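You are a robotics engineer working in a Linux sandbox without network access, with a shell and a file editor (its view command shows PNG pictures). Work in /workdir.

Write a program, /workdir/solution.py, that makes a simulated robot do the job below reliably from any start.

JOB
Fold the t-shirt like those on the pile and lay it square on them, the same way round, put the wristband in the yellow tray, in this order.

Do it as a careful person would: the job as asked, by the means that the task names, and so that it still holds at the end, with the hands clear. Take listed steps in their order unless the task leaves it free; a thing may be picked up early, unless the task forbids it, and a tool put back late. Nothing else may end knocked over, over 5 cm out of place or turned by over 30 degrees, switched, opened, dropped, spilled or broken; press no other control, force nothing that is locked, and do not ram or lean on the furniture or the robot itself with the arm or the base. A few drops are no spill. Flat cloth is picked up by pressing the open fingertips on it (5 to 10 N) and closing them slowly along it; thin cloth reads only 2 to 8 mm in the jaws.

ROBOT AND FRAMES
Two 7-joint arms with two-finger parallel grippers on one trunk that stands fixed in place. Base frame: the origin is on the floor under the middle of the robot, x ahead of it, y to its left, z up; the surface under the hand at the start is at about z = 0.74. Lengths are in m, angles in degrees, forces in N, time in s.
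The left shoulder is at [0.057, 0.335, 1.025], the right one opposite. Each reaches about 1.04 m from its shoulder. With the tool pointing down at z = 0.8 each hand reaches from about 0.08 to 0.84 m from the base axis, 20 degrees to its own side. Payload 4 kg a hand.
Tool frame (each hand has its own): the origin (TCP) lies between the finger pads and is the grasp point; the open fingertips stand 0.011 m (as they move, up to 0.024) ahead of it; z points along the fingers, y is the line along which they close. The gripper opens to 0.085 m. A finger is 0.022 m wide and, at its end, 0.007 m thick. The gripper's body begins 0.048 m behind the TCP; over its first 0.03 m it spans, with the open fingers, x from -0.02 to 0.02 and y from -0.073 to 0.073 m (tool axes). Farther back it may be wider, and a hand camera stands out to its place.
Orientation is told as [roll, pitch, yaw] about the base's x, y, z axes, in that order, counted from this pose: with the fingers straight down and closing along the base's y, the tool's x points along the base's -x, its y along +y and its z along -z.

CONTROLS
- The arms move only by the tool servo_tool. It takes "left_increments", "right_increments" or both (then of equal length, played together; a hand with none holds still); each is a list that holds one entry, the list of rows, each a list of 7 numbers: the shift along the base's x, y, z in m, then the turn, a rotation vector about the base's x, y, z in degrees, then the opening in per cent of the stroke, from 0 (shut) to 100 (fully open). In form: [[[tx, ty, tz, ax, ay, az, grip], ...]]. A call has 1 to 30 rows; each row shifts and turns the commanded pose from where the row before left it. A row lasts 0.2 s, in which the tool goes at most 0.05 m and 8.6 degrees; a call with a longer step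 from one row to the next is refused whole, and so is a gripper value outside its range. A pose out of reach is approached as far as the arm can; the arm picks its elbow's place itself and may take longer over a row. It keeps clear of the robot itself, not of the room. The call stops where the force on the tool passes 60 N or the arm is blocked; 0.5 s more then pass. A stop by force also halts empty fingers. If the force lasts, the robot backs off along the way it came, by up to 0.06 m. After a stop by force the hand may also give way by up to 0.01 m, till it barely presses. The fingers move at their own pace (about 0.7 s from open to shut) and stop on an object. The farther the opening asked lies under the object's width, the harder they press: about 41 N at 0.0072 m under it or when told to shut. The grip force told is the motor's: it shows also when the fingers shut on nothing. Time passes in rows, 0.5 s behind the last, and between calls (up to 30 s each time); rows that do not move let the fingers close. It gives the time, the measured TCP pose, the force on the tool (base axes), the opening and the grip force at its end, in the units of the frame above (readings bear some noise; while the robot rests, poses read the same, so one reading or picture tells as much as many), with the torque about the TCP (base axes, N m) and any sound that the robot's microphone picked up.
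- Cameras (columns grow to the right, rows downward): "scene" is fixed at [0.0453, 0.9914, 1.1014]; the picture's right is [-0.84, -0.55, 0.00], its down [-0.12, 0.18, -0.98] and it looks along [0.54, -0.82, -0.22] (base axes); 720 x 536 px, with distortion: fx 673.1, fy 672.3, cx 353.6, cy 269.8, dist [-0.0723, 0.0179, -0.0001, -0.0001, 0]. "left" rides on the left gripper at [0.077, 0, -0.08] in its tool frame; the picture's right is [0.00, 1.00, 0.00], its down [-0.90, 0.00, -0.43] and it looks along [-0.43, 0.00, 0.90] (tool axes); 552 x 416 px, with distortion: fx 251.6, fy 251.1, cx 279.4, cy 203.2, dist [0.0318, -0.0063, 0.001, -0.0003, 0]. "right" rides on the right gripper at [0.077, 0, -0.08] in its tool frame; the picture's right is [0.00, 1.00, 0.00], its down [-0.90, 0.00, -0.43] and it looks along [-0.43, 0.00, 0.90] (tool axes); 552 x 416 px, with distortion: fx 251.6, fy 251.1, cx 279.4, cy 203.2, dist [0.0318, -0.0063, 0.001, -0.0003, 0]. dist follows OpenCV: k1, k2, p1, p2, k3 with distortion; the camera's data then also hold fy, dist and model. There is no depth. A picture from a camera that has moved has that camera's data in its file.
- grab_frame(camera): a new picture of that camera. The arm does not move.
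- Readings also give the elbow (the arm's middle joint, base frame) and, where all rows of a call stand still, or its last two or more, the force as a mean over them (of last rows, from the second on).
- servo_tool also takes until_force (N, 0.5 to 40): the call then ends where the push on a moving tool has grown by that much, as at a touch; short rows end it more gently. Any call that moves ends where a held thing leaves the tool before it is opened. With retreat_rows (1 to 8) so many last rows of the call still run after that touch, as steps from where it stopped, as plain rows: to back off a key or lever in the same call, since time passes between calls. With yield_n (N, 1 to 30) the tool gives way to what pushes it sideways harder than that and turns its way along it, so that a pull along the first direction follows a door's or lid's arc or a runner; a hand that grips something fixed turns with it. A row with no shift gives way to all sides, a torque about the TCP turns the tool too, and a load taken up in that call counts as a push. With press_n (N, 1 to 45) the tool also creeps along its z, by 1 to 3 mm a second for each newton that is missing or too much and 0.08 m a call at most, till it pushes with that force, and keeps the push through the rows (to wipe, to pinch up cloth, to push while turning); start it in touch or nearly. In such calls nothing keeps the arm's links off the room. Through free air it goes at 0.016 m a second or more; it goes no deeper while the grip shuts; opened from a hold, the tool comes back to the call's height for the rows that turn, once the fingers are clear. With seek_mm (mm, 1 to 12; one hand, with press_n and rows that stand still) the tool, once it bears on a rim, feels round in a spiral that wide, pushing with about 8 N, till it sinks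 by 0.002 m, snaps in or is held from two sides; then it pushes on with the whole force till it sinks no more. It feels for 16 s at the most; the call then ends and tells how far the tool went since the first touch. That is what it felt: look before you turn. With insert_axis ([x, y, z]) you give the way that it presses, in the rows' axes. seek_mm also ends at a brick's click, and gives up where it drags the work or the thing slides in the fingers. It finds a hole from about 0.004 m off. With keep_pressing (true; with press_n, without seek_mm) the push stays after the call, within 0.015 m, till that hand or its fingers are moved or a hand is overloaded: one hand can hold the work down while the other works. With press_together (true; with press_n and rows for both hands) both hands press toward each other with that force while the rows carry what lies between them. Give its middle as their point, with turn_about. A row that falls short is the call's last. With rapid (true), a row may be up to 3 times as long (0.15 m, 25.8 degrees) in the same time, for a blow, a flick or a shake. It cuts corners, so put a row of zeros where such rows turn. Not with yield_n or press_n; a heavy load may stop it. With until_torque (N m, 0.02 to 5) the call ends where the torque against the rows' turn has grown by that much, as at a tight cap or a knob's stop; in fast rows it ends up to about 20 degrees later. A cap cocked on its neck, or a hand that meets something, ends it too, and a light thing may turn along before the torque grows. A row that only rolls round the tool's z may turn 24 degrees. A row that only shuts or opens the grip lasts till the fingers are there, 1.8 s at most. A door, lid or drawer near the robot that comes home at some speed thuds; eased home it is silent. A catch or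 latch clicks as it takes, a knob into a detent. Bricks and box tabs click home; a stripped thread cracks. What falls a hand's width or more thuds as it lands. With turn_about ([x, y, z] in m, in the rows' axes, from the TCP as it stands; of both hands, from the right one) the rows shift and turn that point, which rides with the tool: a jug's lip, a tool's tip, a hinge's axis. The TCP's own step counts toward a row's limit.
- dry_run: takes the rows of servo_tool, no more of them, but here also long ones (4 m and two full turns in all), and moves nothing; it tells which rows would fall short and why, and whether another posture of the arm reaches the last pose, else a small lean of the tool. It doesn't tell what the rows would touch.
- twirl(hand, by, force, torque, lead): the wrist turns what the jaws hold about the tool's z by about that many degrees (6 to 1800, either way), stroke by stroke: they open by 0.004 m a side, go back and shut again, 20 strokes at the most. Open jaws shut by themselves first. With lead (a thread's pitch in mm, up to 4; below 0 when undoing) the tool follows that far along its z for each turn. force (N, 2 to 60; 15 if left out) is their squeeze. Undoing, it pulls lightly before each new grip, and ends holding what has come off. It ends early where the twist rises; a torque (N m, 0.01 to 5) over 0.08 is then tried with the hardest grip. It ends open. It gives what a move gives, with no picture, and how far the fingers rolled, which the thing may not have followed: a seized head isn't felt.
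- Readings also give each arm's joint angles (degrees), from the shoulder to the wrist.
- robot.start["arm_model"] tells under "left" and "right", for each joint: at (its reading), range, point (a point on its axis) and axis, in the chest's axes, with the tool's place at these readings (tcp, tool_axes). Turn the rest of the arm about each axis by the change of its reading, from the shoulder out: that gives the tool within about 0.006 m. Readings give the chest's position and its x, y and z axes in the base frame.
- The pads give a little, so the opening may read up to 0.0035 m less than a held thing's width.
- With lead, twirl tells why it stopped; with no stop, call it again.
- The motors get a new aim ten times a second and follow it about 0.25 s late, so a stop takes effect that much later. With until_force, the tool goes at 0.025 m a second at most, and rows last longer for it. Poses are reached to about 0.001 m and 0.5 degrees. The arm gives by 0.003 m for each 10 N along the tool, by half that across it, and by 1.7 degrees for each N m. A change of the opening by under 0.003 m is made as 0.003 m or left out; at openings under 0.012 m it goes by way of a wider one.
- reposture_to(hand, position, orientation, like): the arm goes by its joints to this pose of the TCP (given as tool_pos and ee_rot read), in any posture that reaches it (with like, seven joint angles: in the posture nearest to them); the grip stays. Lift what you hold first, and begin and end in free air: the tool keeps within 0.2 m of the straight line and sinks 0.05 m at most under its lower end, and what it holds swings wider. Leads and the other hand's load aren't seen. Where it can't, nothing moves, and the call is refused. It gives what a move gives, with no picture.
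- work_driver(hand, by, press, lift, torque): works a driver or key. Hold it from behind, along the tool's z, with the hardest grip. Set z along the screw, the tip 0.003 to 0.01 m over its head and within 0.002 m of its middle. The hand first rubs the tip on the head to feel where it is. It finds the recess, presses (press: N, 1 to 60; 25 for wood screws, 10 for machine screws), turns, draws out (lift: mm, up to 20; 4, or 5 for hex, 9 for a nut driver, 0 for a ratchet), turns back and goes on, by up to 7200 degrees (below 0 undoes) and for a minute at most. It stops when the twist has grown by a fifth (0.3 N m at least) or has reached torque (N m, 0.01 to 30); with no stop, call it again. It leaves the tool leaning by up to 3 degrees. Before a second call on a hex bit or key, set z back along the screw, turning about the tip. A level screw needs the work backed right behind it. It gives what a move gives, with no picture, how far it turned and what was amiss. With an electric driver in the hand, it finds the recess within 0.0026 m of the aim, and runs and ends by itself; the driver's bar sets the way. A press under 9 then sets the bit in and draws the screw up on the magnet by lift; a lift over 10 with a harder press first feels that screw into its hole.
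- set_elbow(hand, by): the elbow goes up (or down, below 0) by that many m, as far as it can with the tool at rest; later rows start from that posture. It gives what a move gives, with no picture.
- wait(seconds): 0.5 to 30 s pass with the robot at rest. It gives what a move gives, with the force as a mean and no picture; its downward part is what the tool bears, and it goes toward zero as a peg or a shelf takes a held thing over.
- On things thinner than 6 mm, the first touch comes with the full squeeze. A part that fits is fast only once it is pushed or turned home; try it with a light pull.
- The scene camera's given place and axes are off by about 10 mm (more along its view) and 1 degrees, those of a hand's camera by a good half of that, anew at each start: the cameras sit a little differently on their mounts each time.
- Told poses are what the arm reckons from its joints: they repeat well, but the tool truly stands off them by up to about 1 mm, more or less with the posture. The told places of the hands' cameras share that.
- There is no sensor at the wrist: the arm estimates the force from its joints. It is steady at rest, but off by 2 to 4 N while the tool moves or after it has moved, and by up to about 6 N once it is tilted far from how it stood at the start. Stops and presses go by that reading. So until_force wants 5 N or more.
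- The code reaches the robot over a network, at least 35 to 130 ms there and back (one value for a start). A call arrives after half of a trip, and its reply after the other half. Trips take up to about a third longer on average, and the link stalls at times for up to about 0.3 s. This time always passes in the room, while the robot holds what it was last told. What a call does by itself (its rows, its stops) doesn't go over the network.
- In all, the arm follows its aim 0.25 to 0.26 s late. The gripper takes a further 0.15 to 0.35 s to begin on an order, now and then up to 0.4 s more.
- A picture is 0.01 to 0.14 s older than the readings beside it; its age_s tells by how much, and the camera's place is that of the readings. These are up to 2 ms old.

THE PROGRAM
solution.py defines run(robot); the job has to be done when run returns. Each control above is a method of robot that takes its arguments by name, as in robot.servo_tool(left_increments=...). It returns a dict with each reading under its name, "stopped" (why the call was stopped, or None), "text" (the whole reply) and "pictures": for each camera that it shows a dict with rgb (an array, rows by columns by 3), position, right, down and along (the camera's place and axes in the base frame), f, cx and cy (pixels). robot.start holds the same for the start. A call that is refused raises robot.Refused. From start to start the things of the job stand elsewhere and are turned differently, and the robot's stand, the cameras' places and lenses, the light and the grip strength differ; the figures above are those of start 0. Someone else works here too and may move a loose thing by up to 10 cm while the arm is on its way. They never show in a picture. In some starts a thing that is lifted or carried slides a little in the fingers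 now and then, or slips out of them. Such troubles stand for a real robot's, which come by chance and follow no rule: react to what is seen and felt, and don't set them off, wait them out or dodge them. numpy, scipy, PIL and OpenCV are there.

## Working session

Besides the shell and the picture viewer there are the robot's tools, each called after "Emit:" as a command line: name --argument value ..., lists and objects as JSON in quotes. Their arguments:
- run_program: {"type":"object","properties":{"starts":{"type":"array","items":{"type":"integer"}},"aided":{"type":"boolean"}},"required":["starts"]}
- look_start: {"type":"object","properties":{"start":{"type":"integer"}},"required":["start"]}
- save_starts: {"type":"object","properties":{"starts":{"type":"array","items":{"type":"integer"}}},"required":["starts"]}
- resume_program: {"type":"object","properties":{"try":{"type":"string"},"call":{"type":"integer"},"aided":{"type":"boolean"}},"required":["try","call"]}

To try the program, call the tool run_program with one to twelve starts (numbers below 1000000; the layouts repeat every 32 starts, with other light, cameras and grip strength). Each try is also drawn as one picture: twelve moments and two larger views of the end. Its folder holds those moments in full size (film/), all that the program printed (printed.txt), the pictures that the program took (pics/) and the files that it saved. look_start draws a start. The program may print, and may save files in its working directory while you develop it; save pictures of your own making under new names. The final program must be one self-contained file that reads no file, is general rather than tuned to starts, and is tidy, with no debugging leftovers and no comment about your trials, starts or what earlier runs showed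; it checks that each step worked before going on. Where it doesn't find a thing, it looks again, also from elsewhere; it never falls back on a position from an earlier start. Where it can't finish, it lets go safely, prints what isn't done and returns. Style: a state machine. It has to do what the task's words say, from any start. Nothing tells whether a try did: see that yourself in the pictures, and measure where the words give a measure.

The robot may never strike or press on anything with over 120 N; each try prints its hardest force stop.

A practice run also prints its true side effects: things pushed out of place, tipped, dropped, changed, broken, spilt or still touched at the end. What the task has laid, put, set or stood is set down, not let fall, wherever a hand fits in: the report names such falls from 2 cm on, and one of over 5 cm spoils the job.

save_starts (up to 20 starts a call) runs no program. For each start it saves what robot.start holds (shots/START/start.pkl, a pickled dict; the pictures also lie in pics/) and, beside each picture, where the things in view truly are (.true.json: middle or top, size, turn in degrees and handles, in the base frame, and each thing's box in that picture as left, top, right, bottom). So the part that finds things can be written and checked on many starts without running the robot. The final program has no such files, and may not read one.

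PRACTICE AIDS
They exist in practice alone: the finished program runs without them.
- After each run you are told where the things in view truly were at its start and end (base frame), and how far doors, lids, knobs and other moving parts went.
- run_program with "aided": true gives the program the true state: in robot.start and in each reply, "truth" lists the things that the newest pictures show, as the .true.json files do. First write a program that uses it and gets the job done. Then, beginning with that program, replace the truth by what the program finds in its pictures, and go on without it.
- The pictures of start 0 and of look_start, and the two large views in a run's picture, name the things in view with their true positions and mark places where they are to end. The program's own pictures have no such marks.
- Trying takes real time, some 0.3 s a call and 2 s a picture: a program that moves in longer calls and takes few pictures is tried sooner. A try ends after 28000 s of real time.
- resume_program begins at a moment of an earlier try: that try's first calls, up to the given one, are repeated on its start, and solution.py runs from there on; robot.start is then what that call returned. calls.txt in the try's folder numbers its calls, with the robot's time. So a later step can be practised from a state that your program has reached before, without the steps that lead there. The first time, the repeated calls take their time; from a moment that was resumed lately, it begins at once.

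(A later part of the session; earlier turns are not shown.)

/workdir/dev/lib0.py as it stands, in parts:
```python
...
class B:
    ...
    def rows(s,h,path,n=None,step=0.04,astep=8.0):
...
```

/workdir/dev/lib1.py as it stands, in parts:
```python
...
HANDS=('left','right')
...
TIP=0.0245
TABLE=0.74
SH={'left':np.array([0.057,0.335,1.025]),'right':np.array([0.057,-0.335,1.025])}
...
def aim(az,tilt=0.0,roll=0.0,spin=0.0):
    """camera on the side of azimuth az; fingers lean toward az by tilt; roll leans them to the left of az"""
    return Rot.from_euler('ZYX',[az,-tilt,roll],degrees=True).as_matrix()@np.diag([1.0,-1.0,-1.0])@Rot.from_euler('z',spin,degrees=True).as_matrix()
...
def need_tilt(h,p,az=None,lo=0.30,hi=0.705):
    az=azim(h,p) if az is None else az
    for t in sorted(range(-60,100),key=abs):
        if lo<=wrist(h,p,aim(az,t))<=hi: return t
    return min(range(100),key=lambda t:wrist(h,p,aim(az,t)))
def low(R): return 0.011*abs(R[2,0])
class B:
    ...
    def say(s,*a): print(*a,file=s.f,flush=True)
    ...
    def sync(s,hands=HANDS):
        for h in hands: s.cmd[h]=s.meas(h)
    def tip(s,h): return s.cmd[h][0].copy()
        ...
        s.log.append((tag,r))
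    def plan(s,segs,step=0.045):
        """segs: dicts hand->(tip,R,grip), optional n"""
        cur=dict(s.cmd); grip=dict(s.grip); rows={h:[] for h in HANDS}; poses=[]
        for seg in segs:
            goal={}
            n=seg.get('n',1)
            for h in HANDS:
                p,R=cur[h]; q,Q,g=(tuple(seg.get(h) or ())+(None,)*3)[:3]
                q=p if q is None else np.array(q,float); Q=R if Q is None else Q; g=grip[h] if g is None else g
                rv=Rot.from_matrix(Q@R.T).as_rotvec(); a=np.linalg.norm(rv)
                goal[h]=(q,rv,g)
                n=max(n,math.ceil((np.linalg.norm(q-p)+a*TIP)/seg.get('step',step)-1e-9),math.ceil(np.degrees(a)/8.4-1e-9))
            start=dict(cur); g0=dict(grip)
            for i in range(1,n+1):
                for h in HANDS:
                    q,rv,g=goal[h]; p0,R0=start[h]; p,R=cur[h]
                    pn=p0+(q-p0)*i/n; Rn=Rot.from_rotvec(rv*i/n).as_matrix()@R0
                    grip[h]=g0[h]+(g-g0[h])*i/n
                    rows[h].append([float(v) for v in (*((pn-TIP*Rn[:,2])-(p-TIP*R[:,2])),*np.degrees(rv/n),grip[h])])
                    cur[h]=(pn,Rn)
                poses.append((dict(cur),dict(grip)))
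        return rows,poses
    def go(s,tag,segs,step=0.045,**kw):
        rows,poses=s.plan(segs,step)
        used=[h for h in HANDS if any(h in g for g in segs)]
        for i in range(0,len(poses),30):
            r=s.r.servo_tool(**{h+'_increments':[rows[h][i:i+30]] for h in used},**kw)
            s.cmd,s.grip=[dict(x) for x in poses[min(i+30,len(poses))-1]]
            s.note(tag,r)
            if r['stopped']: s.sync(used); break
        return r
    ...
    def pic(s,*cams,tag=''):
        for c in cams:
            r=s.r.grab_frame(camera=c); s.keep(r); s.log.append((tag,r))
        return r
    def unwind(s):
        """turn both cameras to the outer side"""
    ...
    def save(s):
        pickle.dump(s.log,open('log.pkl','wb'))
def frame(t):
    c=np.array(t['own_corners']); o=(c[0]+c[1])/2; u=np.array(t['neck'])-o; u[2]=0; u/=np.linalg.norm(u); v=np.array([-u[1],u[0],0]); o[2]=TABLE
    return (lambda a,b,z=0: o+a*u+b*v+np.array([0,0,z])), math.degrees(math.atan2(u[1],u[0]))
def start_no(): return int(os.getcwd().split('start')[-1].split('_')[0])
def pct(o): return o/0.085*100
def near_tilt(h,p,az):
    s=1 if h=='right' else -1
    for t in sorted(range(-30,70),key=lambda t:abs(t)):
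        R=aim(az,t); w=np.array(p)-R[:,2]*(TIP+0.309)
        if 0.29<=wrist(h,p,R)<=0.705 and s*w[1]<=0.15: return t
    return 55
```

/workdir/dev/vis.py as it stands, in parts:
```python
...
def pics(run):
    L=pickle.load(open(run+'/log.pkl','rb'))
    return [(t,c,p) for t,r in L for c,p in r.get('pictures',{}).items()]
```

```bash
cd /workdir/runs; for d in $(ls -d 007*); do echo $d $(head -1 $d/trace.txt) $(tail -1 $d/trace.txt); done; cat 007*start32/trace.txt
```

```text
007_start0 {'o': 30, 'd': 15, 'pre': 2.5, 'n': 1, 'sync': 0} 1798333050.270377 1798334158.2408373
007_start128 {'o': 45, 'd': 15, 'pre': 2.5, 'n': 4, 'sync': 1} 1798332987.9906225 1798334225.7070692
007_start160 {'o': 45, 'd': -3, 'pre': 2.5, 'n': 4, 'sync': 1} 1798332988.2591813 1798334182.684969
007_start192 {'o': 30, 'd': 15, 'pre': 1.0, 'n': 3, 'sync': 1} 1798333044.816226 1798333880.0953448
007_start224 {'o': 30, 'd': 15, 'pre': 5, 'n': 3, 'sync': 1} 1798332988.7108204 1798334113.786463
007_start256 {'o': 30, 'd': 15, 'pre': 0, 'n': 3, 'sync': 0, 'press': 7} 1798332991.3462205 1798333585.498949
007_start288 {'o': 30, 'd': 15, 'pre': 2.5, 'n': 3, 'sync': 1, 'H': 0.5} 1798333053.3868558 1798334192.969167
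007_start32 {'o': 30, 'd': 15, 'pre': 2.5, 'n': 3, 'sync': 1} 1798332986.725968 1798334161.974826
007_start320 {'o': 30, 'd': 15, 'pre': 2.5, 'n': 3, 'sync': 1, 'H': 0.9} 1798333042.83643 1798334092.7251458
007_start352 {'o': 36, 'd': 8, 'pre': 3.5, 'n': 8, 'sync': 1} 1798333043.9510727 1798334220.3040562
007_start64 {'o': 30, 'd': -3, 'pre': 2.5, 'n': 3, 'sync': 1} 1798332988.2739878 1798334063.893649
007_start96 {'o': 20, 'd': 12, 'pre': 2.5, 'n': 2, 'sync': 1} 1798333042.1145222 1798333558.7790804
{'o': 30, 'd': 15, 'pre': 2.5, 'n': 3, 'sync': 1} 1798332986.725968
unwind t=5.0 wall=6  
    l [0.487 0.241 0.974] err [ 0.4 -0.2 -0.5] 0.2 F [-0.4, -0.6, -0.4] o 0.0852 0.1 [ 14  20   3  91  -1  69 -10]
    r [ 0.493 -0.231  0.969] err [ 0.  -0.2  0.3] 0.4 F [1.3, 0.5, -1.4] o 0.0852 0.2 [  2  22 -14  90   6  69 -18]
to t=9.3 wall=58  
    l [0.766 0.362 0.742] err [0.3 0.1 0.8] 0.3 F [-0.2, 0.8, 2.4] o 0.03 0.3 [-2 70  4 38 -4 71  5]
    r [0.267 0.255 0.746] err [-0.6  1.   2.3] 0.2 F [-0.1, -1.7, 3.9] o 0.03 0.3 [ 52  52 -25  91  34  25 -10]
close t=11.7 wall=189  
    l [0.767 0.347 0.742] err [0.5 0.3 1.6] 0.4 F [-0.3, 1.4, 2.9] o 0.0032 8.6 [-1 70  4 37 -4 71  3]
    r [0.267 0.255 0.747] err [-0.5  1.   2.8] 0.2 F [-0.3, -0.7, 4.0] o 0.004 5.4 [ 52  52 -25  91  34  25 -10]
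arc1 t=14.6 wall=429  
    l [0.767 0.159 0.882] err [ 0.7  1.1 -0.8] 0.2 F [0.2, 1.1, -1.1] o 0.0032 7.9 [15 59  3 36 -2 76 -2]
    r [0.268 0.158 0.817] err [-0.1  0.3  0.2] 0.0 F [0.3, 2.0, -1.5] o 0.0036 5.6 [ 48  45 -33  87  28  54  -3]
arc2 t=17.5 wall=731  
    l [ 0.766 -0.031  0.758] err [-0.2  0.4  0.2] 0.2 F [-0.8, -0.1, -0.4] o 0.0029 7.9 [27 70  0 38 -1 56  0]
    r [0.268 0.061 0.756] err [-0.3 -0.6  0.6] 0.1 F [1.0, 0.3, 1.1] o 0.0036 5.6 [ 43  44 -29 106  32  39  -5]
up t=19.5 wall=870  
    l [ 0.766 -0.03   0.838] err [-0.2  0.9 -0.4] 0.2 F [-0.6, -0.3, -0.9] o 0.0348 0.0 [27 66  0 32 -1 65  0]
    r [0.268 0.062 0.835] err [ 0.5 -0.   0.4] 0.2 F [-0.8, 0.1, -2.3] o 0.0348 0.1 [ 39  36 -34 102  26  50   0]
home t=23.3 wall=884  
    l [0.551 0.171 1.08 ] err [ 0.6  0.7 -0.2] 0.2 F [0.0, 0.0, -0.7] o 0.0848 0.2 [ 28  16  10  78   2  71 -20]
    r [ 0.55 -0.13  1.08] err [-0.2 -0.3  0.3] 0.2 F [-1.4, -1.1, -1.5] o 0.0852 0.1 [ 18  20 -13  74  12  74 -32]
to t=27.9 wall=916  
    l [ 0.268 -0.214  0.743] err [ 0.5 -0.2  0.6] 0.1 F [-0.4, 0.6, 5.6] o 0.0304 0.1 [ 58  49 -14  91  15  30   6]
    r [ 0.766 -0.322  0.743] err [-0.2 -0.1  2.2] 0.2 F [0.1, 0.4, 2.8] o 0.03 0.2 [ -2  70 -10  38  10  70  -4]
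close t=30.0 wall=993  
    l [ 0.268 -0.215  0.744] err [ 0.4 -0.5  1.2] 0.1 F [-1.4, -0.7, 4.3] o 0.0 0.2 [ 58  49 -15  91  14  30   6]
    r [ 0.766 -0.307  0.744] err [ 0.2 -0.   3. ] 0.2 F [-1.0, -1.6, 3.2] o 0.0029 5.0 [ -1  70 -10  38  10  71  -6]
arc1 t=33.0 wall=1066  
    l [ 0.269 -0.117  0.815] err [ 0.8  0.5 -1.2] 0.4 F [-0.5, -1.2, 0.1] o 0.0 0.1 [ 54  39 -16  93  13  49  10]
    r [ 0.765 -0.117  0.884] err [-0.9  0.7  0.5] 0.1 F [0.9, -0.9, -1.7] o 0.002 3.1 [ 13  60 -14  37  13  74  -9]
arc2 t=36.0 wall=1125  
    l [ 0.268 -0.022  0.754] err [ 0.1  0.1 -1.1] 0.3 F [-0.4, 0.2, 1.2] o 0.0 0.0 [ 50  38 -13 113  15  31  12]
    r [0.765 0.071 0.759] err [-0.5 -0.3  0.5] 0.4 F [0.4, 0.6, -0.1] o 0.002 3.9 [ 26  71 -14  37  16  53  -6]
up t=38.4 wall=1164  
    l [ 0.269 -0.022  0.835] err [ 0.7 -0.1 -0.5] 0.3 F [-1.9, -1.0, 0.4] o 0.0348 0.0 [ 47  29 -17 109  11  44  15]
    r [0.765 0.071 0.84 ] err [-0.6 -0.5  1.2] 0.3 F [2.0, 0.1, -1.4] o 0.0352 0.1 [ 26  67 -14  32  15  62  -4]
home t=41.5 wall=1172  
    l [0.551 0.171 1.079] err [ 1.   0.7 -1. ] 0.3 F [0.1, -0.2, 0.2] o 0.0852 0.1 [ 26  17   7  78   3  71 -20]
    r [ 0.55  -0.131  1.081] err [-0.4 -1.1  0.9] 0.4 F [1.9, 1.0, -1.2] o 0.0852 0.1 [ 20  19 -10  75  11  73 -30]
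1798334161.974826
```

```bash
cd /workdir; cat >> dev/vis.py <<'E'
def sheet(ims,out,cols,labels=None):
    ims=[i.copy() for i in ims]
    for i,l in zip(ims,labels or []): cv2.putText(i,str(l),(4,18),0,0.6,(0,0,255),2)
    while len(ims)%cols: ims.append(np.zeros_like(ims[0]))
    cv2.imwrite(out,np.vstack([np.hstack(ims[i:i+cols]) for i in range(0,len(ims),cols)]))
def bgr(p,w=None):
    im=np.ascontiguousarray(p['rgb'][...,::-1])
    return im if w is None else cv2.resize(im,(w,int(w*416/552)),interpolation=cv2.INTER_AREA)
E
python3 - <<'E'
import sys; sys.path.insert(0,'dev')
from vis import *
ims=[];lab=[]
for s in range(0,384,32):
    P=[p for t,c,p in pics(f'runs/007_start{s}') if t=='top' and c=='right']
    if P: ims.append(bgr(P[-1],480)); lab.append(s)
sheet(ims,'view/m.png',4,lab)
E
for s in 0 32 64 96 128 160 192 224 288 320 352; do echo $s $(grep -A2 -E '^(close|arc2)' runs/007_start$s/trace.txt | grep -oE 'F \[.*\] o [0-9.]+' | sed -E 's/F \[.*, (.*)\] o/Fz\1/' | tr '\n' '|'); done
```

```text
0 Fz3.9 0.0019|Fz3.3 0.0022|Fz1.0 0.0|Fz-0.2 0.0019|Fz3.0 0.0|Fz1.9 0.0015|Fz1.9 0.0|Fz-0.3 0.0015|
32 Fz2.9 0.0032|Fz4.0 0.004|Fz-0.4 0.0029|Fz1.1 0.0036|Fz4.3 0.0|Fz3.2 0.0029|Fz1.2 0.0|Fz-0.1 0.002|
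64 Fz3.4 0.0028|Fz4.3 0.0025|Fz-1.1 0.0028|Fz0.8 0.0019|Fz4.1 0.004|Fz2.9 0.0025|Fz1.1 0.004|Fz0.7 0.0025|
96 Fz2.7 0.0017|Fz1.2 0.0003|Fz0.7 0.0|Fz2.0 0.0|Fz3.9 0.0007|Fz5.3 0.0|Fz1.0 0.0|Fz2.2 0.0|
128 Fz0.6 0.0036|Fz2.5 0.004|Fz2.7 0.0032|Fz0.5 0.0036|Fz2.7 0.0141|Fz2.8 0.004|Fz1.3 0.004|Fz-0.8 0.004|
160 Fz4.2 0.0045|Fz0.6 0.0032|Fz2.8 0.0035|Fz0.3 0.0032|Fz3.9 0.0051|Fz1.2 0.0038|Fz3.0 0.0048|Fz-2.8 0.0038|
192 Fz3.0 0.0032|Fz1.6 0.0032|Fz0.7 0.0032|Fz1.1 0.0032|Fz1.4 0.0|Fz0.4 0.0003|Fz0.9 0.0|Fz-0.3 0.0003|
224 Fz6.1 0.0036|Fz4.0 0.0032|Fz0.6 0.0032|Fz-0.1 0.0015|Fz1.5 0.0|Fz0.3 0.0043|Fz1.4 0.0|Fz-0.9 0.0028|
288 Fz2.2 0.0036|Fz4.8 0.0036|Fz0.1 0.0032|Fz2.2 0.0036|Fz5.6 0.0|Fz4.0 0.0023|Fz-1.2 0.0|Fz0.0 0.0013|
320 Fz4.6 0.0032|Fz0.4 0.0024|Fz0.6 0.0029|Fz-1.3 0.0012|Fz2.1 0.0019|Fz-0.9 0.0|Fz-1.0 0.0|Fz-2.1 0.0|
352 Fz3.3 0.0029|Fz5.8 0.0029|Fz1.8 0.0029|Fz1.4 0.0029|Fz6.0 0.006|Fz4.2 0.0039|Fz0.6 0.0031|Fz0.9 0.0031|
```

View /workdir/view/m.png

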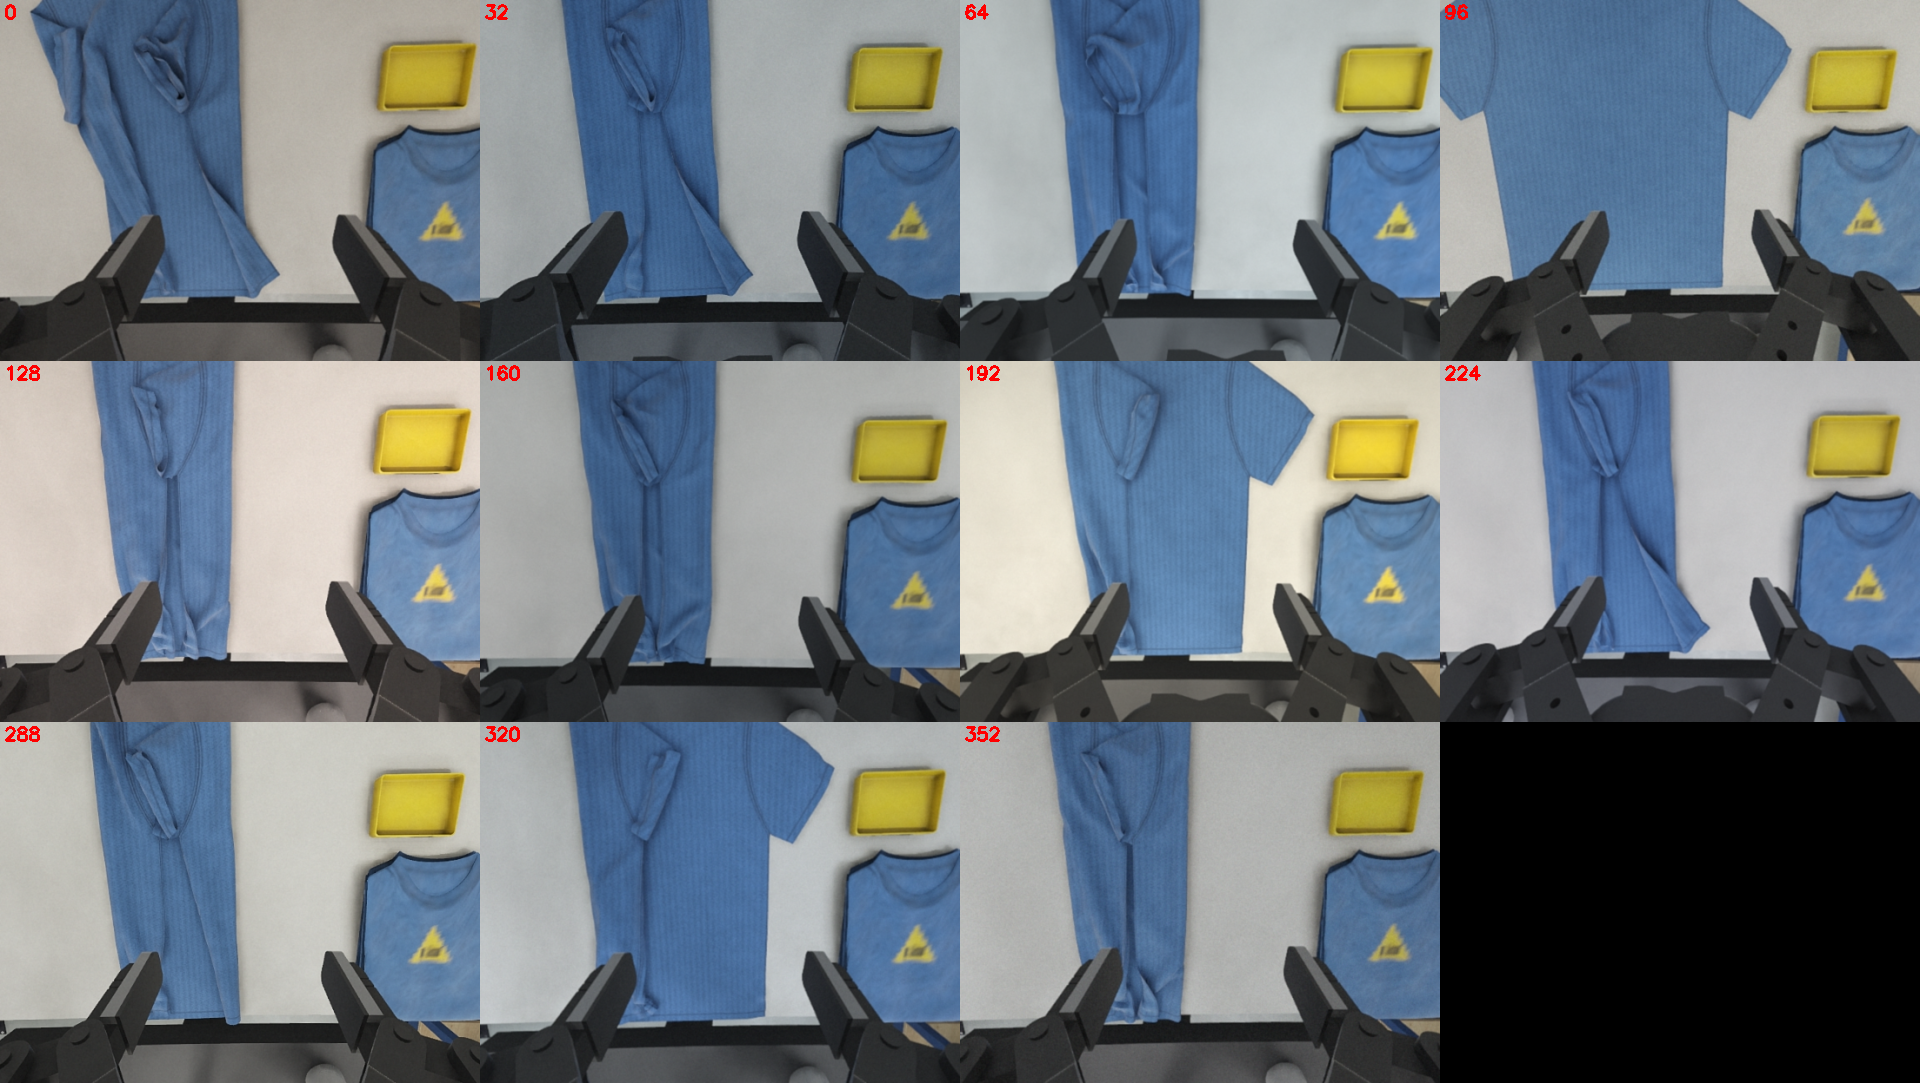

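```bash
cd /workdir; python3 - <<'E'
import sys; sys.path.insert(0,'dev')
from vis import *
ims=[];lab=[]
for s,h in ((160,'left'),(352,'left'),(160,'right'),(352,'right')):
    P=[(t,p) for t,c,p in pics(f'runs/007_start{s}') if c==h][:5]
    for t,p in P:
        im=bgr(p)[40:380,90:470]; ims.append(im); lab.append(f'{s} {h} {t}')
sheet(ims,'view/m.png',5,lab)
E
```

```text
(no output)
```

View /workdir/view/m.png

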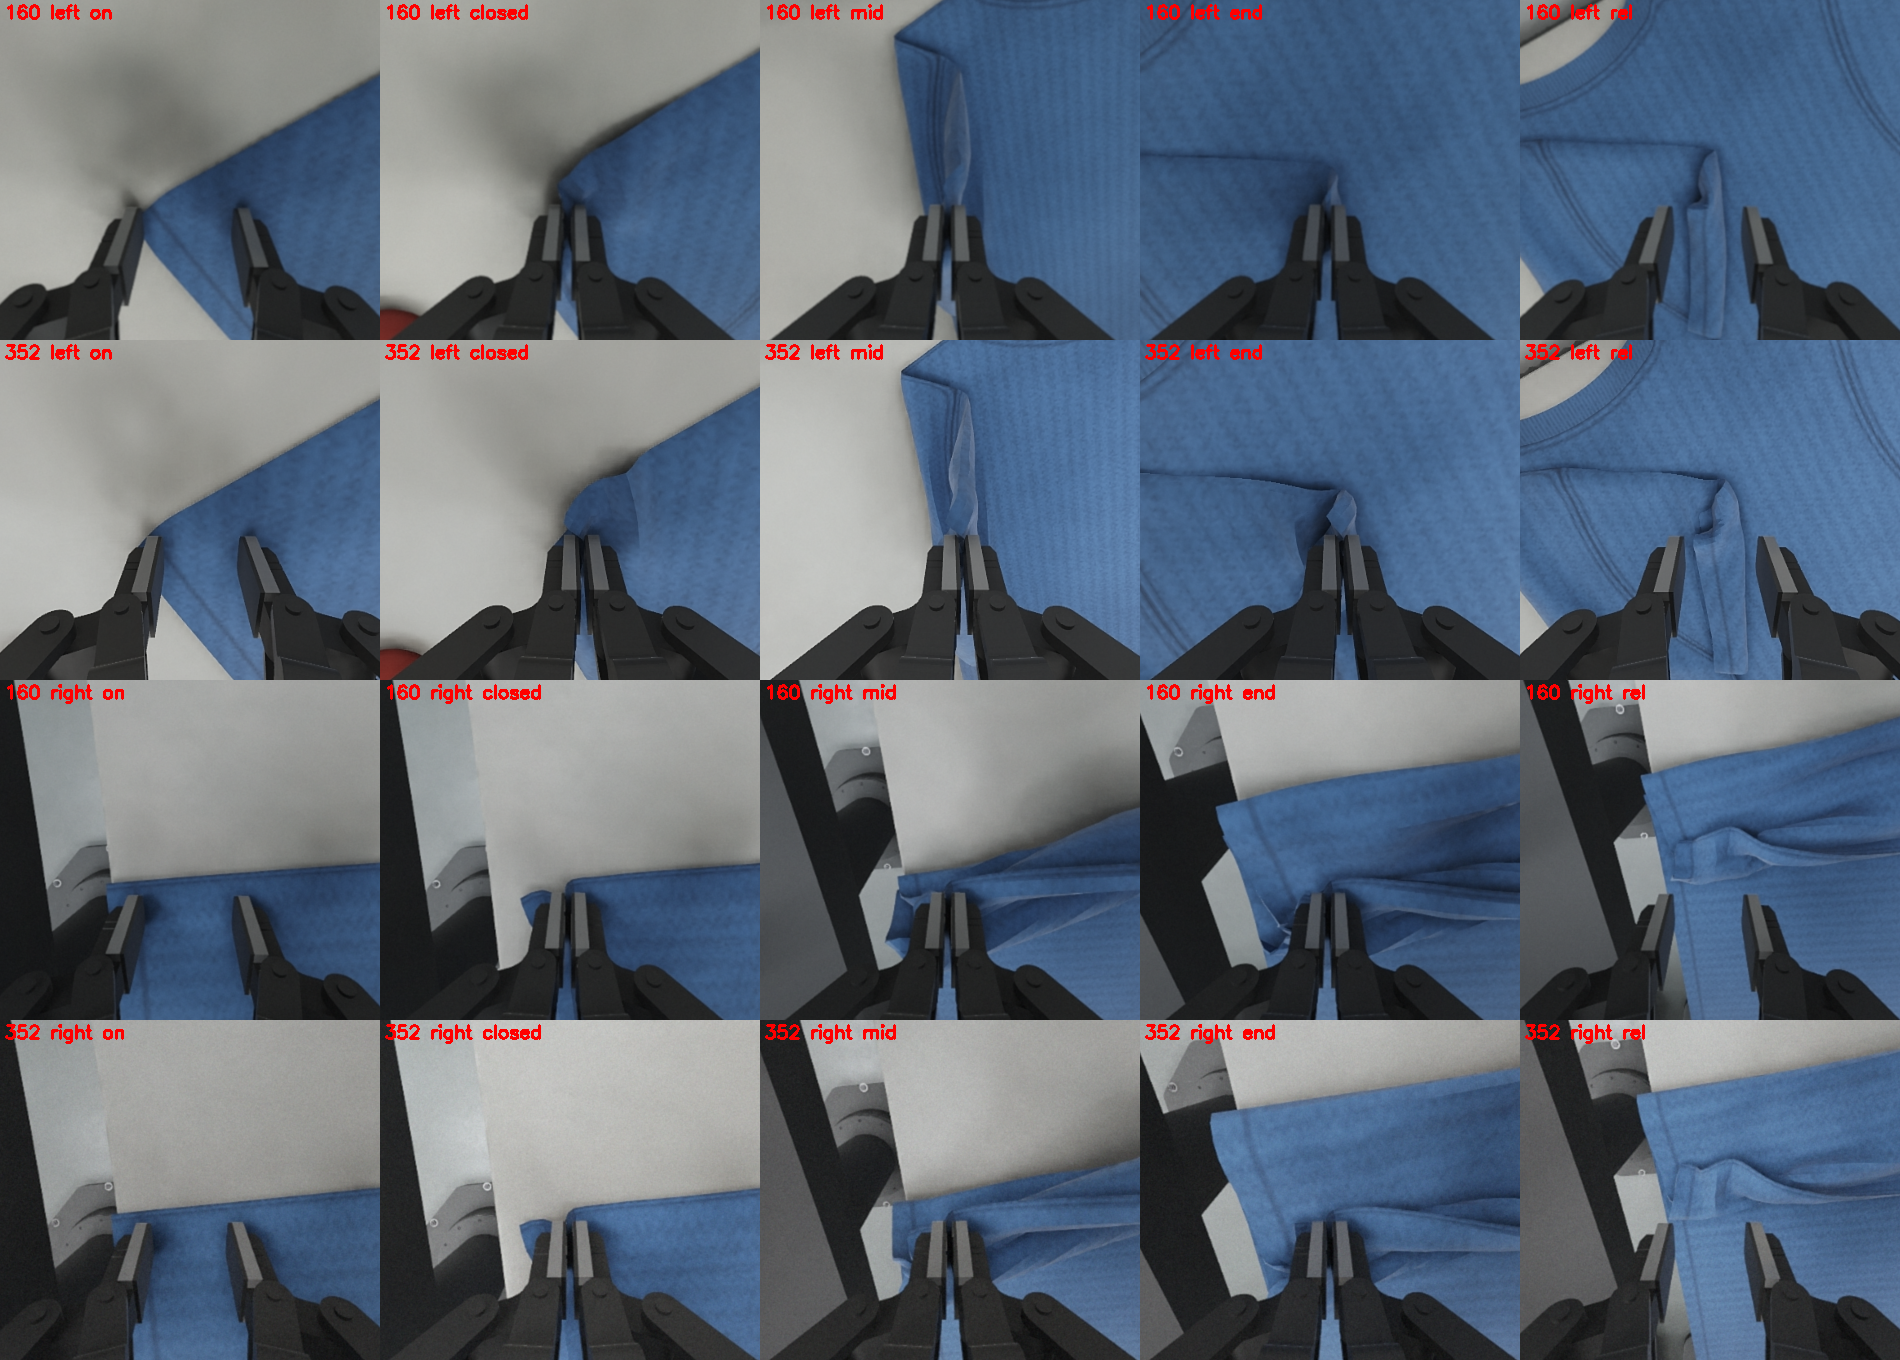

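```bash
cd /workdir && grep -B1 -A2 -i 'stopped' runs/007_start224/trace.txt | head
cat >> dev/lib1.py <<'E'
def unit(v): v=np.array(v,float); return v/np.linalg.norm(v)
def hold(z,x):
    z=unit(z); x=unit(np.array(x,float)-z*np.dot(x,z)); return np.column_stack([x,np.cross(z,x),z])
def lean(h,p,z0,lo=0.29,hi=0.705):
    """finger direction nearest to z0 that keeps the wrist within reach"""
    d=np.array(p)-SH[h]; D=np.linalg.norm(d); d/=D; L=TIP+0.309; z0=unit(z0)
    a=math.acos(np.clip(d@z0,-1,1))
    ang=lambda w: math.acos(np.clip((D*D+L*L-w*w)/(2*D*L),-1,1))
    a2=min(max(a,ang(lo)),ang(hi))
    return d*math.cos(a2)+unit(z0-d*(d@z0))*math.sin(a2)
def pinch(b,P,o=0.045,pre=0.0032,shift=None,via=0.06,n=5,top=0.003):
    """P: hand->(point on table, R)"""
    Q={h:(p+[0,0,top-pre+low(R)],R,pct(o)) for h,(p,R) in P.items()}
    b.go('to',[{h:(q[0]+[0,0,via],q[1],q[2]) for h,q in Q.items()},{h:(q[0]+[0,0,0.014],) for h,q in Q.items()}])
    b.go('down',[{**Q,'n':2}])
    b.pic(*P,tag='on')
    b.go('close',[{**{h:(q[0]+(shift or {}).get(h,0),None,0) for h,q in Q.items()},'n':n},{**{h:(None,) for h in P},'n':1}])
    b.pic(*P,tag='closed')
def path(b,tag,segs,step=0.04,chunk=14):
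    cur=[]
    for s in segs:
        cur.append(s)
        if len(b.plan(cur,step)[1])>=chunk: b.go(tag,cur,step); cur=[]
    if cur: b.go(tag,cur,step)
def look(b,y,tag='top'):
    b.go('look',[{h:(b.tip(h)+[0,0,0.05],) for h in HANDS},{'left':([0.55,y+0.13,1.12],aim(0,20),100),'right':([0.55,y-0.13,1.12],aim(0,20),100)}])
    b.pic('left','right','scene',tag=tag)
E
cat dev/lib1.py > solution.py; cat >> solution.py <<'E'
VAR=[dict(k='Y',f=0.22,zn=0.30,on=0.15,of=0.17),dict(k='X',f=0.22,on=0.14),dict(k='Y',f=0.22,zn=0.25,on=0.20,of=0.22),dict(k='X',f=0.22,on=0.12)]
Z=np.array([0,0,1.0])
def farR(p,x=(1,0,0)): return hold(lean('left',p,[0.15,0,-1]),x)
def nearR(p): return aim(85,near_tilt('right',p,85))
def both(pn,pf): return {'right':(pn,nearR(pn)),'left':(pf,farR(pf))}
def lerp(a,c,n): return [(a[0]+(c[0]-a[0])*i/n,a[1]+(c[1]-a[1])*i/n) for i in range(1,n+1)]
def release(b,d=(0,0,0)):
    b.pic('left','right',tag='end')
    b.go('rel',[{h:(None,None,pct(0.035)) for h in HANDS},{h:(b.tip(h)+np.array(d),) for h in HANDS},{h:(b.tip(h)+np.array(d)+[0,0,0.06],) for h in HANDS}])
    b.pic('left','right',tag='rel')
def grab_left(b,W):
    pn,pf=W(0.045,0.236),W(0.533,0.372+0.003-0.0225)
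    pinch(b,{'right':(pn,nearR(pn)),'left':(pf,aim(0,need_tilt('left',pf,0)))},shift={'left':np.array([0,-0.0225,0])})
    return b.tip('right'),b.tip('left')
def P(x,y,z): return np.array([x,y,TABLE+z])
def run(robot):
    b=B(robot); V=VAR[start_no()//32]; b.say(V,time.time())
    W,yaw=frame(b.truth['blue antistatic t-shirt']); f=V['f']; hem=W(0,0)[0]
    b.unwind()
    try:
        a=grab_left(b,W); xn,xf=a[0][0],a[1][0]
        if V['k']=='Y':
            Wn,Wf=0.379,0.473; zn=V['zn']
            t=(P(xn,f+V['on'],zn),P(xf,f+V['of'],zn+0.094))
            path(b,'lift',[both(*q) for q in lerp(a,t,5)]); b.pic('left','right','scene',tag='mid')
            m=(P(xn,f-(Wn-zn)-0.03,zn),P(xf,f-(Wn-zn)-0.03,zn+0.094))
            e=(P(xn,f-Wn+0.012,0.012),P(xf,f-Wf+0.012,0.012))
            m2=(e[0]+[0,0.01,0.03],P(xf,f-Wn+0.022,0.136))
            path(b,'over',[both(*q) for q in lerp(t,m,3)+lerp(m,m2,5)+lerp(m2,e,2)])
            release(b); look(b,f-0.2)
            y2=f-0.28
            pn,pf=P(hem+0.03,y2,0),P(hem+0.645,y2,0)
            Rn=aim(0,need_tilt('right',pn,0)); Rf=aim(-8,need_tilt('left',pf,-8))
            pinch(b,{'right':(pn,Rn),'left':(pf,Rf)},shift={h:np.array([0,0.0225,0]) for h in HANDS})
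            def two(y,z,spin=0):
                pn,pf=P(hem+0.03,y,z),P(hem+0.645,y,z)
                return {'right':(pn,hold(lean('right',pn,[0,0.5*spin/60,-1]),[1,0,0])),'left':(pf,hold(lean('left',pf,Rf[:,2]),[1,0,0])@Rot.from_euler('z',-spin,degrees=True).as_matrix())}
            path(b,'lift2',[two(y2+0.02+0.23*k,0.24*k) for k in (0.33,0.66,1)]); b.pic('left','right','scene',tag='mid')
            path(b,'lay2',[two(y2+0.25-0.235*k,0.24-0.222*k,0) for k in (0.25,0.5,0.75,1)])
            release(b,(0,-0.02,0)); look(b,f-0.14)
        else:
            def arc(k):
                c,s_=math.cos(math.pi*k),math.sin(math.pi*k)
                return both(W(0.045,0.138+0.098*c,0.012*k+0.07*s_+0.005),W(0.533,0.138+0.192*c,0.012*k+0.15*s_+0.003))
            path(b,'arc',[arc(k/8) for k in range(1,9)])
            release(b,(0,-0.03,0)); look(b,0.0)
            pn,pf=W(0.035,0.143+0.003-0.0225),W(0.635,0.143+0.003-0.0225)
            Rn=aim(0,need_tilt('right',pn,0)); Rf=aim(-5,need_tilt('left',pf,-5))
            pinch(b,{'right':(pn,Rn),'left':(pf,Rf)},shift={h:np.array([0,-0.0225,0]) for h in HANDS},top=0.004)
            def two(y,z):
                pn,pf=P(hem+0.035,y,z),P(hem+0.635,y,z)
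                return {'right':(pn,hold(lean('right',pn,[0,max(0,y-0.1)*3.5,-1]),[1,0,0])),'left':(pf,hold(lean('left',pf,Rf[:,2]),[1,0,0]))}
            y0=b.tip('right')[1]; y1=f+V['on']
            path(b,'lift2',[two(y0+(y1-y0)*k,0.2*k) for k in (0.33,0.66,1)]); b.pic('left','right','scene',tag='mid')
            path(b,'lay2',[two(f+0.04,0.24),two(f-0.03,0.24)]+[two(f-0.03-0.225*k,0.24-0.222*k) for k in (0.25,0.5,0.75,1)])
            release(b,(0,-0.02,0)); look(b,f-0.14)
    finally:
        b.say(time.time()); b.save()
E
cat > dev/fake.py <<'E'
"""kinematic stand-in to catch slips in the code and reach limits before a run"""
import pickle,json,sys,os,runpy,numpy as np
from scipy.spatial.transform import Rotation as Rot
DOWN=np.diag([-1.,1,-1])
class Fake:
    class Refused(Exception): pass
    def __init__(s,n):
        s.start=pickle.load(open(f'/workdir/shots/{n%32}/start.pkl','rb'))
        T={}
        for c in('left','right','scene'):
            for t in json.load(open(f'/workdir/shots/{n%32}/pics/000_{c}.true.json'))['things']: T[t['name'],'top' in t,round(t.get('centre',[0,0,0])[2],2)]=t
        s.start['truth']=list(T.values()); s.st=dict(s.start); s.st['pictures']={}; s.t=0
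        s.P={h:(np.array(s.st[h+'_tool_pos']),Rot.from_euler('xyz',s.st[h+'_ee_rot'],degrees=True).as_matrix()@DOWN) for h in('left','right')}
    def servo_tool(s,left_increments=None,right_increments=None,**kw):
        for h,r in(('left',left_increments),('right',right_increments)):
            if not r: continue
            p,R=s.P[h]; assert len(r[0])<=30; ws=[]
            for w in r[0]:
                assert np.linalg.norm(w[:3])<=0.05 and np.linalg.norm(w[3:6])<=8.6 and -1e-9<=w[6]<=100,w
                p=p+w[:3]; R=Rot.from_rotvec(w[3:6],degrees=True).as_matrix()@R
                ws.append(np.linalg.norm(p-0.309*R[:,2]-[0.057,0.335 if h=='left' else -0.335,1.025]))
            if min(ws)<0.255 or max(ws)>0.728: print('REACH',h,round(s.t,1),round(min(ws),3),round(max(ws),3))
            s.P[h]=p,R; s.st[h+'_tool_pos']=list(p); s.st[h+'_ee_rot']=list(Rot.from_matrix(R@DOWN).as_euler('xyz',degrees=True)); s.st[h+'_opening']=max(0.004,w[6]*0.00085); n=len(r[0])
        s.t+=n*0.2+0.6; s.st['time_s']=s.t; s.st['text']=''
        return dict(s.st)
    def grab_frame(s,camera): return dict(s.st)
for n in map(int,sys.argv[1:]):
    os.makedirs(f'/tmp/fake_start{n}',exist_ok=True); os.chdir(f'/tmp/fake_start{n}')
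    F=Fake(n); runpy.run_path('/workdir/solution.py')['run'](F); print(n,'sim time',round(F.t))
E
python3 dev/fake.py 0 32 64 96
```

```text
    r [ 0.767 -0.323  0.742] err [ 1.  -0.8  3.4] 0.0 F [-2.6, -1.1, 3.2] o 0.0308 0.1 [-1 72 -4 34  4 74 -2]
close t=26.6 wall=940 stopped in row 4 (left hand): the force on the tool passed its limit at 60 N (the readings are from after the stop); the commanded pose is now the measured one 
    l [ 0.266 -0.215  0.744] err [-1.9 -0.8  3.6] 0.2 F [-0.7, -0.3, 1.5] o 0.0 30.1 [ 52  51 -26  91  31  33  -6]
    r [ 0.768 -0.307  0.743] err [ 2.  -0.1  4.7] 0.2 F [-0.3, -1.1, 0.3] o 0.0043 2.6 [ 1 71 -4 34  4 73 -3]
0 sim time 42
REACH left 17.2 0.594 0.736
32 sim time 38
64 sim time 42
REACH left 17.2 0.594 0.736
96 sim time 38
```

```bash
cd /workdir && python3 - <<'E'
s=open('dev/lib1.py').read()
a=s.index('    def plan(s,segs'); c=s.index('    def go(s,tag')
new='''    def plan(s,segs,step=0.045):
        cur=dict(s.cmd); grip=dict(s.grip); rows={h:[] for h in HANDS}; poses=[]
        for seg in segs:
            goal={}
            for h in HANDS:
                p,R=cur[h]; q,Q,g=(tuple(seg.get(h) or ())+(None,)*3)[:3]
                q=p if q is None else np.array(q,float); Q=R if Q is None else Q; g=grip[h] if g is None else g
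                goal[h]=(q,Rot.from_matrix(Q@R.T).as_rotvec(),g)
            n=max([seg.get('n',1)]+[math.ceil(np.linalg.norm(goal[h][0]-cur[h][0])/seg.get('step',step)-1e-9) for h in HANDS])
            while True:
                P=[]; Rw={h:[] for h in HANDS}; prev=dict(cur); ok=True
                for i in range(1,n+1):
                    now={}; gs={}
                    for h in HANDS:
                        q,rv,g=goal[h]; p0,R0=cur[h]; p,R=prev[h]
                        pn=p0+(q-p0)*i/n; Rn=Rot.from_rotvec(rv*i/n).as_matrix()@R0
                        if h in seg:
                            z=lean(h,pn,Rn[:,2],0.27,0.72); ax=np.cross(Rn[:,2],z)
                            if np.linalg.norm(ax)>1e-6: Rn=Rot.from_rotvec(unit(ax)*math.asin(np.linalg.norm(ax))).as_matrix()@Rn
                        gs[h]=grip[h]+(g-grip[h])*i/n
                        d=(pn-TIP*Rn[:,2])-(p-TIP*R[:,2]); t=Rot.from_matrix(Rn@R.T).as_rotvec(degrees=True)
                        ok&=np.linalg.norm(d)<0.0495 and np.linalg.norm(t)<8.55
                        Rw[h].append([float(v) for v in (*d,*t,min(100,max(0,gs[h])))]); now[h]=(pn,Rn)
                    P.append((now,gs)); prev=now
                if ok or n>60: break
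                n+=1
            for h in HANDS: rows[h]+=Rw[h]
            poses+=P; cur,grip=dict(P[-1][0]),dict(P[-1][1])
        return rows,poses
'''
s=s[:a]+new+s[c:]
s=s.replace("            if r['stopped']: s.sync(used); break","            if r['stopped'] or 'out of reach' in r['text']: s.sync(used); break")
open('dev/lib1.py','w').write(s)
t=open('solution.py').read()
open('dev/exp3.py','w').write(t[t.index('VAR=[dict(k='):])
E
cat dev/lib1.py dev/exp3.py > solution.py; python3 dev/fake.py 0 32 64 96
```

```text
0 sim time 41
32 sim time 37
64 sim time 42
96 sim time 37
```

Emit:
run_program --starts '[0,32,64,96]' --aided true

```text
start 0: the program ran to its end; ended at 48 s after 44 calls; force stops 0; side effects: none; picture: runs/008_start0/film.png
truly, at the start (base frame, m): blue antistatic t-shirt middle [0.6, 0.02, 0.742], its own corners (two of the hem, then the upper outer ends) [[0.233, -0.229, 0.742], [0.233, 0.269, 0.741], [0.783, 0.382, 0.742], [0.782, -0.342, 0.741]], the middle of its top edge [0.913, 0.02, 0.742], 100% lying open; wristband middle [0.669, 0.464, 0.75], turned -173.0 degrees; yellow tray top [0.695, -0.46, 0.744], turned -90.0 degrees; folded blue t-shirt middle [0.427, -0.516, 0.769], turned -89.0 degrees; yellow tray middle [0.695, -0.46, 0.752], turned -90.0 degrees
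truly, at the end (base frame, m): blue antistatic t-shirt middle [0.503, 0.063, 0.75], its own corners (two of the hem, then the upper outer ends) [[0.224, 0.063, 0.672], [0.271, 0.077, 0.746], [0.528, -0.17, 0.75], [0.718, -0.041, 0.741]], the middle of its top edge [0.805, 0.072, 0.742], 45% lying open; wristband middle [0.669, 0.464, 0.75], turned -173.0 degrees; yellow tray top [0.695, -0.46, 0.744], turned -90.0 degrees

start 32: the program ran to its end; ended at 44 s after 40 calls; force stops 0; side effects: none; picture: runs/008_start32/film.png
truly, at the start (base frame, m): blue antistatic t-shirt middle [0.6, 0.02, 0.742], its own corners (two of the hem, then the upper outer ends) [[0.233, -0.229, 0.742], [0.233, 0.269, 0.741], [0.783, 0.382, 0.742], [0.782, -0.342, 0.741]], the middle of its top edge [0.913, 0.02, 0.742], 100% lying open; wristband middle [0.669, 0.464, 0.75], turned -173.0 degrees; yellow tray top [0.695, -0.46, 0.744], turned -90.0 degrees; folded blue t-shirt middle [0.427, -0.516, 0.769], turned -89.0 degrees; folded blue t-shirt middle [0.445, -0.523, 0.749], turned -91.0 degrees; yellow tray middle [0.695, -0.46, 0.752], turned -90.0 degrees
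truly, at the end (base frame, m): blue antistatic t-shirt middle [0.707, 0.098, 0.747], its own corners (two of the hem, then the upper outer ends) [[0.473, -0.16, 0.742], [0.393, 0.107, 0.758], [0.895, 0.178, 0.756], [0.939, 0.015, 0.666]], the middle of its top edge [0.926, 0.059, 0.747], 47% lying open; wristband middle [0.669, 0.464, 0.75], turned -173.0 degrees; yellow tray top [0.695, -0.46, 0.744], turned -90.0 degrees

start 64: the program ran to its end; ended at 46 s after 44 calls; force stops 0; side effects: none; picture: runs/008_start64/film.png
truly, at the start (base frame, m): blue antistatic t-shirt middle [0.6, 0.02, 0.742], its own corners (two of the hem, then the upper outer ends) [[0.233, -0.229, 0.742], [0.233, 0.269, 0.741], [0.783, 0.382, 0.742], [0.782, -0.342, 0.741]], the middle of its top edge [0.913, 0.02, 0.742], 100% lying open; wristband middle [0.669, 0.464, 0.75], turned -173.0 degrees; yellow tray top [0.695, -0.46, 0.744], turned -90.0 degrees
truly, at the end (base frame, m): blue antistatic t-shirt middle [0.535, 0.064, 0.749], its own corners (two of the hem, then the upper outer ends) [[0.226, 0.043, 0.696], [0.268, 0.038, 0.748], [0.584, -0.133, 0.756], [0.736, -0.051, 0.741]], the middle of its top edge [0.851, 0.083, 0.746], 43% lying open; wristband middle [0.669, 0.464, 0.75], turned -173.0 degrees; yellow tray top [0.695, -0.46, 0.744], turned -90.0 degrees

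start 96: the program ran to its end; ended at 44 s after 40 calls; force stops 0; side effects: none; picture: runs/008_start96/film.png
truly, at the start (base frame, m): blue antistatic t-shirt middle [0.6, 0.02, 0.742], its own corners (two of the hem, then the upper outer ends) [[0.233, -0.229, 0.742], [0.233, 0.269, 0.741], [0.783, 0.382, 0.742], [0.782, -0.342, 0.741]], the middle of its top edge [0.913, 0.02, 0.742], 100% lying open; wristband middle [0.669, 0.464, 0.75], turned -173.0 degrees; yellow tray top [0.695, -0.46, 0.744], turned -90.0 degrees; folded blue t-shirt middle [0.427, -0.516, 0.769], turned -89.0 degrees; yellow tray middle [0.695, -0.46, 0.752], turned -90.0 degrees; folded blue t-shirt middle [0.445, -0.523, 0.749], turned -91.0 degrees
truly, at the end (base frame, m): blue antistatic t-shirt middle [0.683, 0.081, 0.748], its own corners (two of the hem, then the upper outer ends) [[0.428, -0.178, 0.742], [0.35, 0.054, 0.771], [0.877, 0.147, 0.746], [0.943, -0.04, 0.702]], the middle of its top edge [0.923, 0.057, 0.746], 50% lying open; wristband middle [0.669, 0.464, 0.75], turned -173.0 degrees; yellow tray top [0.695, -0.46, 0.744], turned -90.0 degrees
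```

```bash
cd /workdir; grep -H -i -E 'reach|stopped' runs/008*/trace.txt; python3 - <<'E'
import sys; sys.path.insert(0,'dev')
from vis import *
ims=[];lab=[]
for s in range(0,128,32):
    P=pics(f'runs/008_start{s}')
    sel=[x for x in P if (x[0]=='mid' and x[1]=='scene') or (x[0]=='top' and x[1]=='right')]
    for t,c,p in sel: ims.append(bgr(p,480)); lab.append(f'{s} {t}')
    while len(ims)%4: ims.append(np.zeros_like(ims[0])); lab.append('')
sheet(ims,'view/m.png',4,lab)
E
```

```text
(no output)
```

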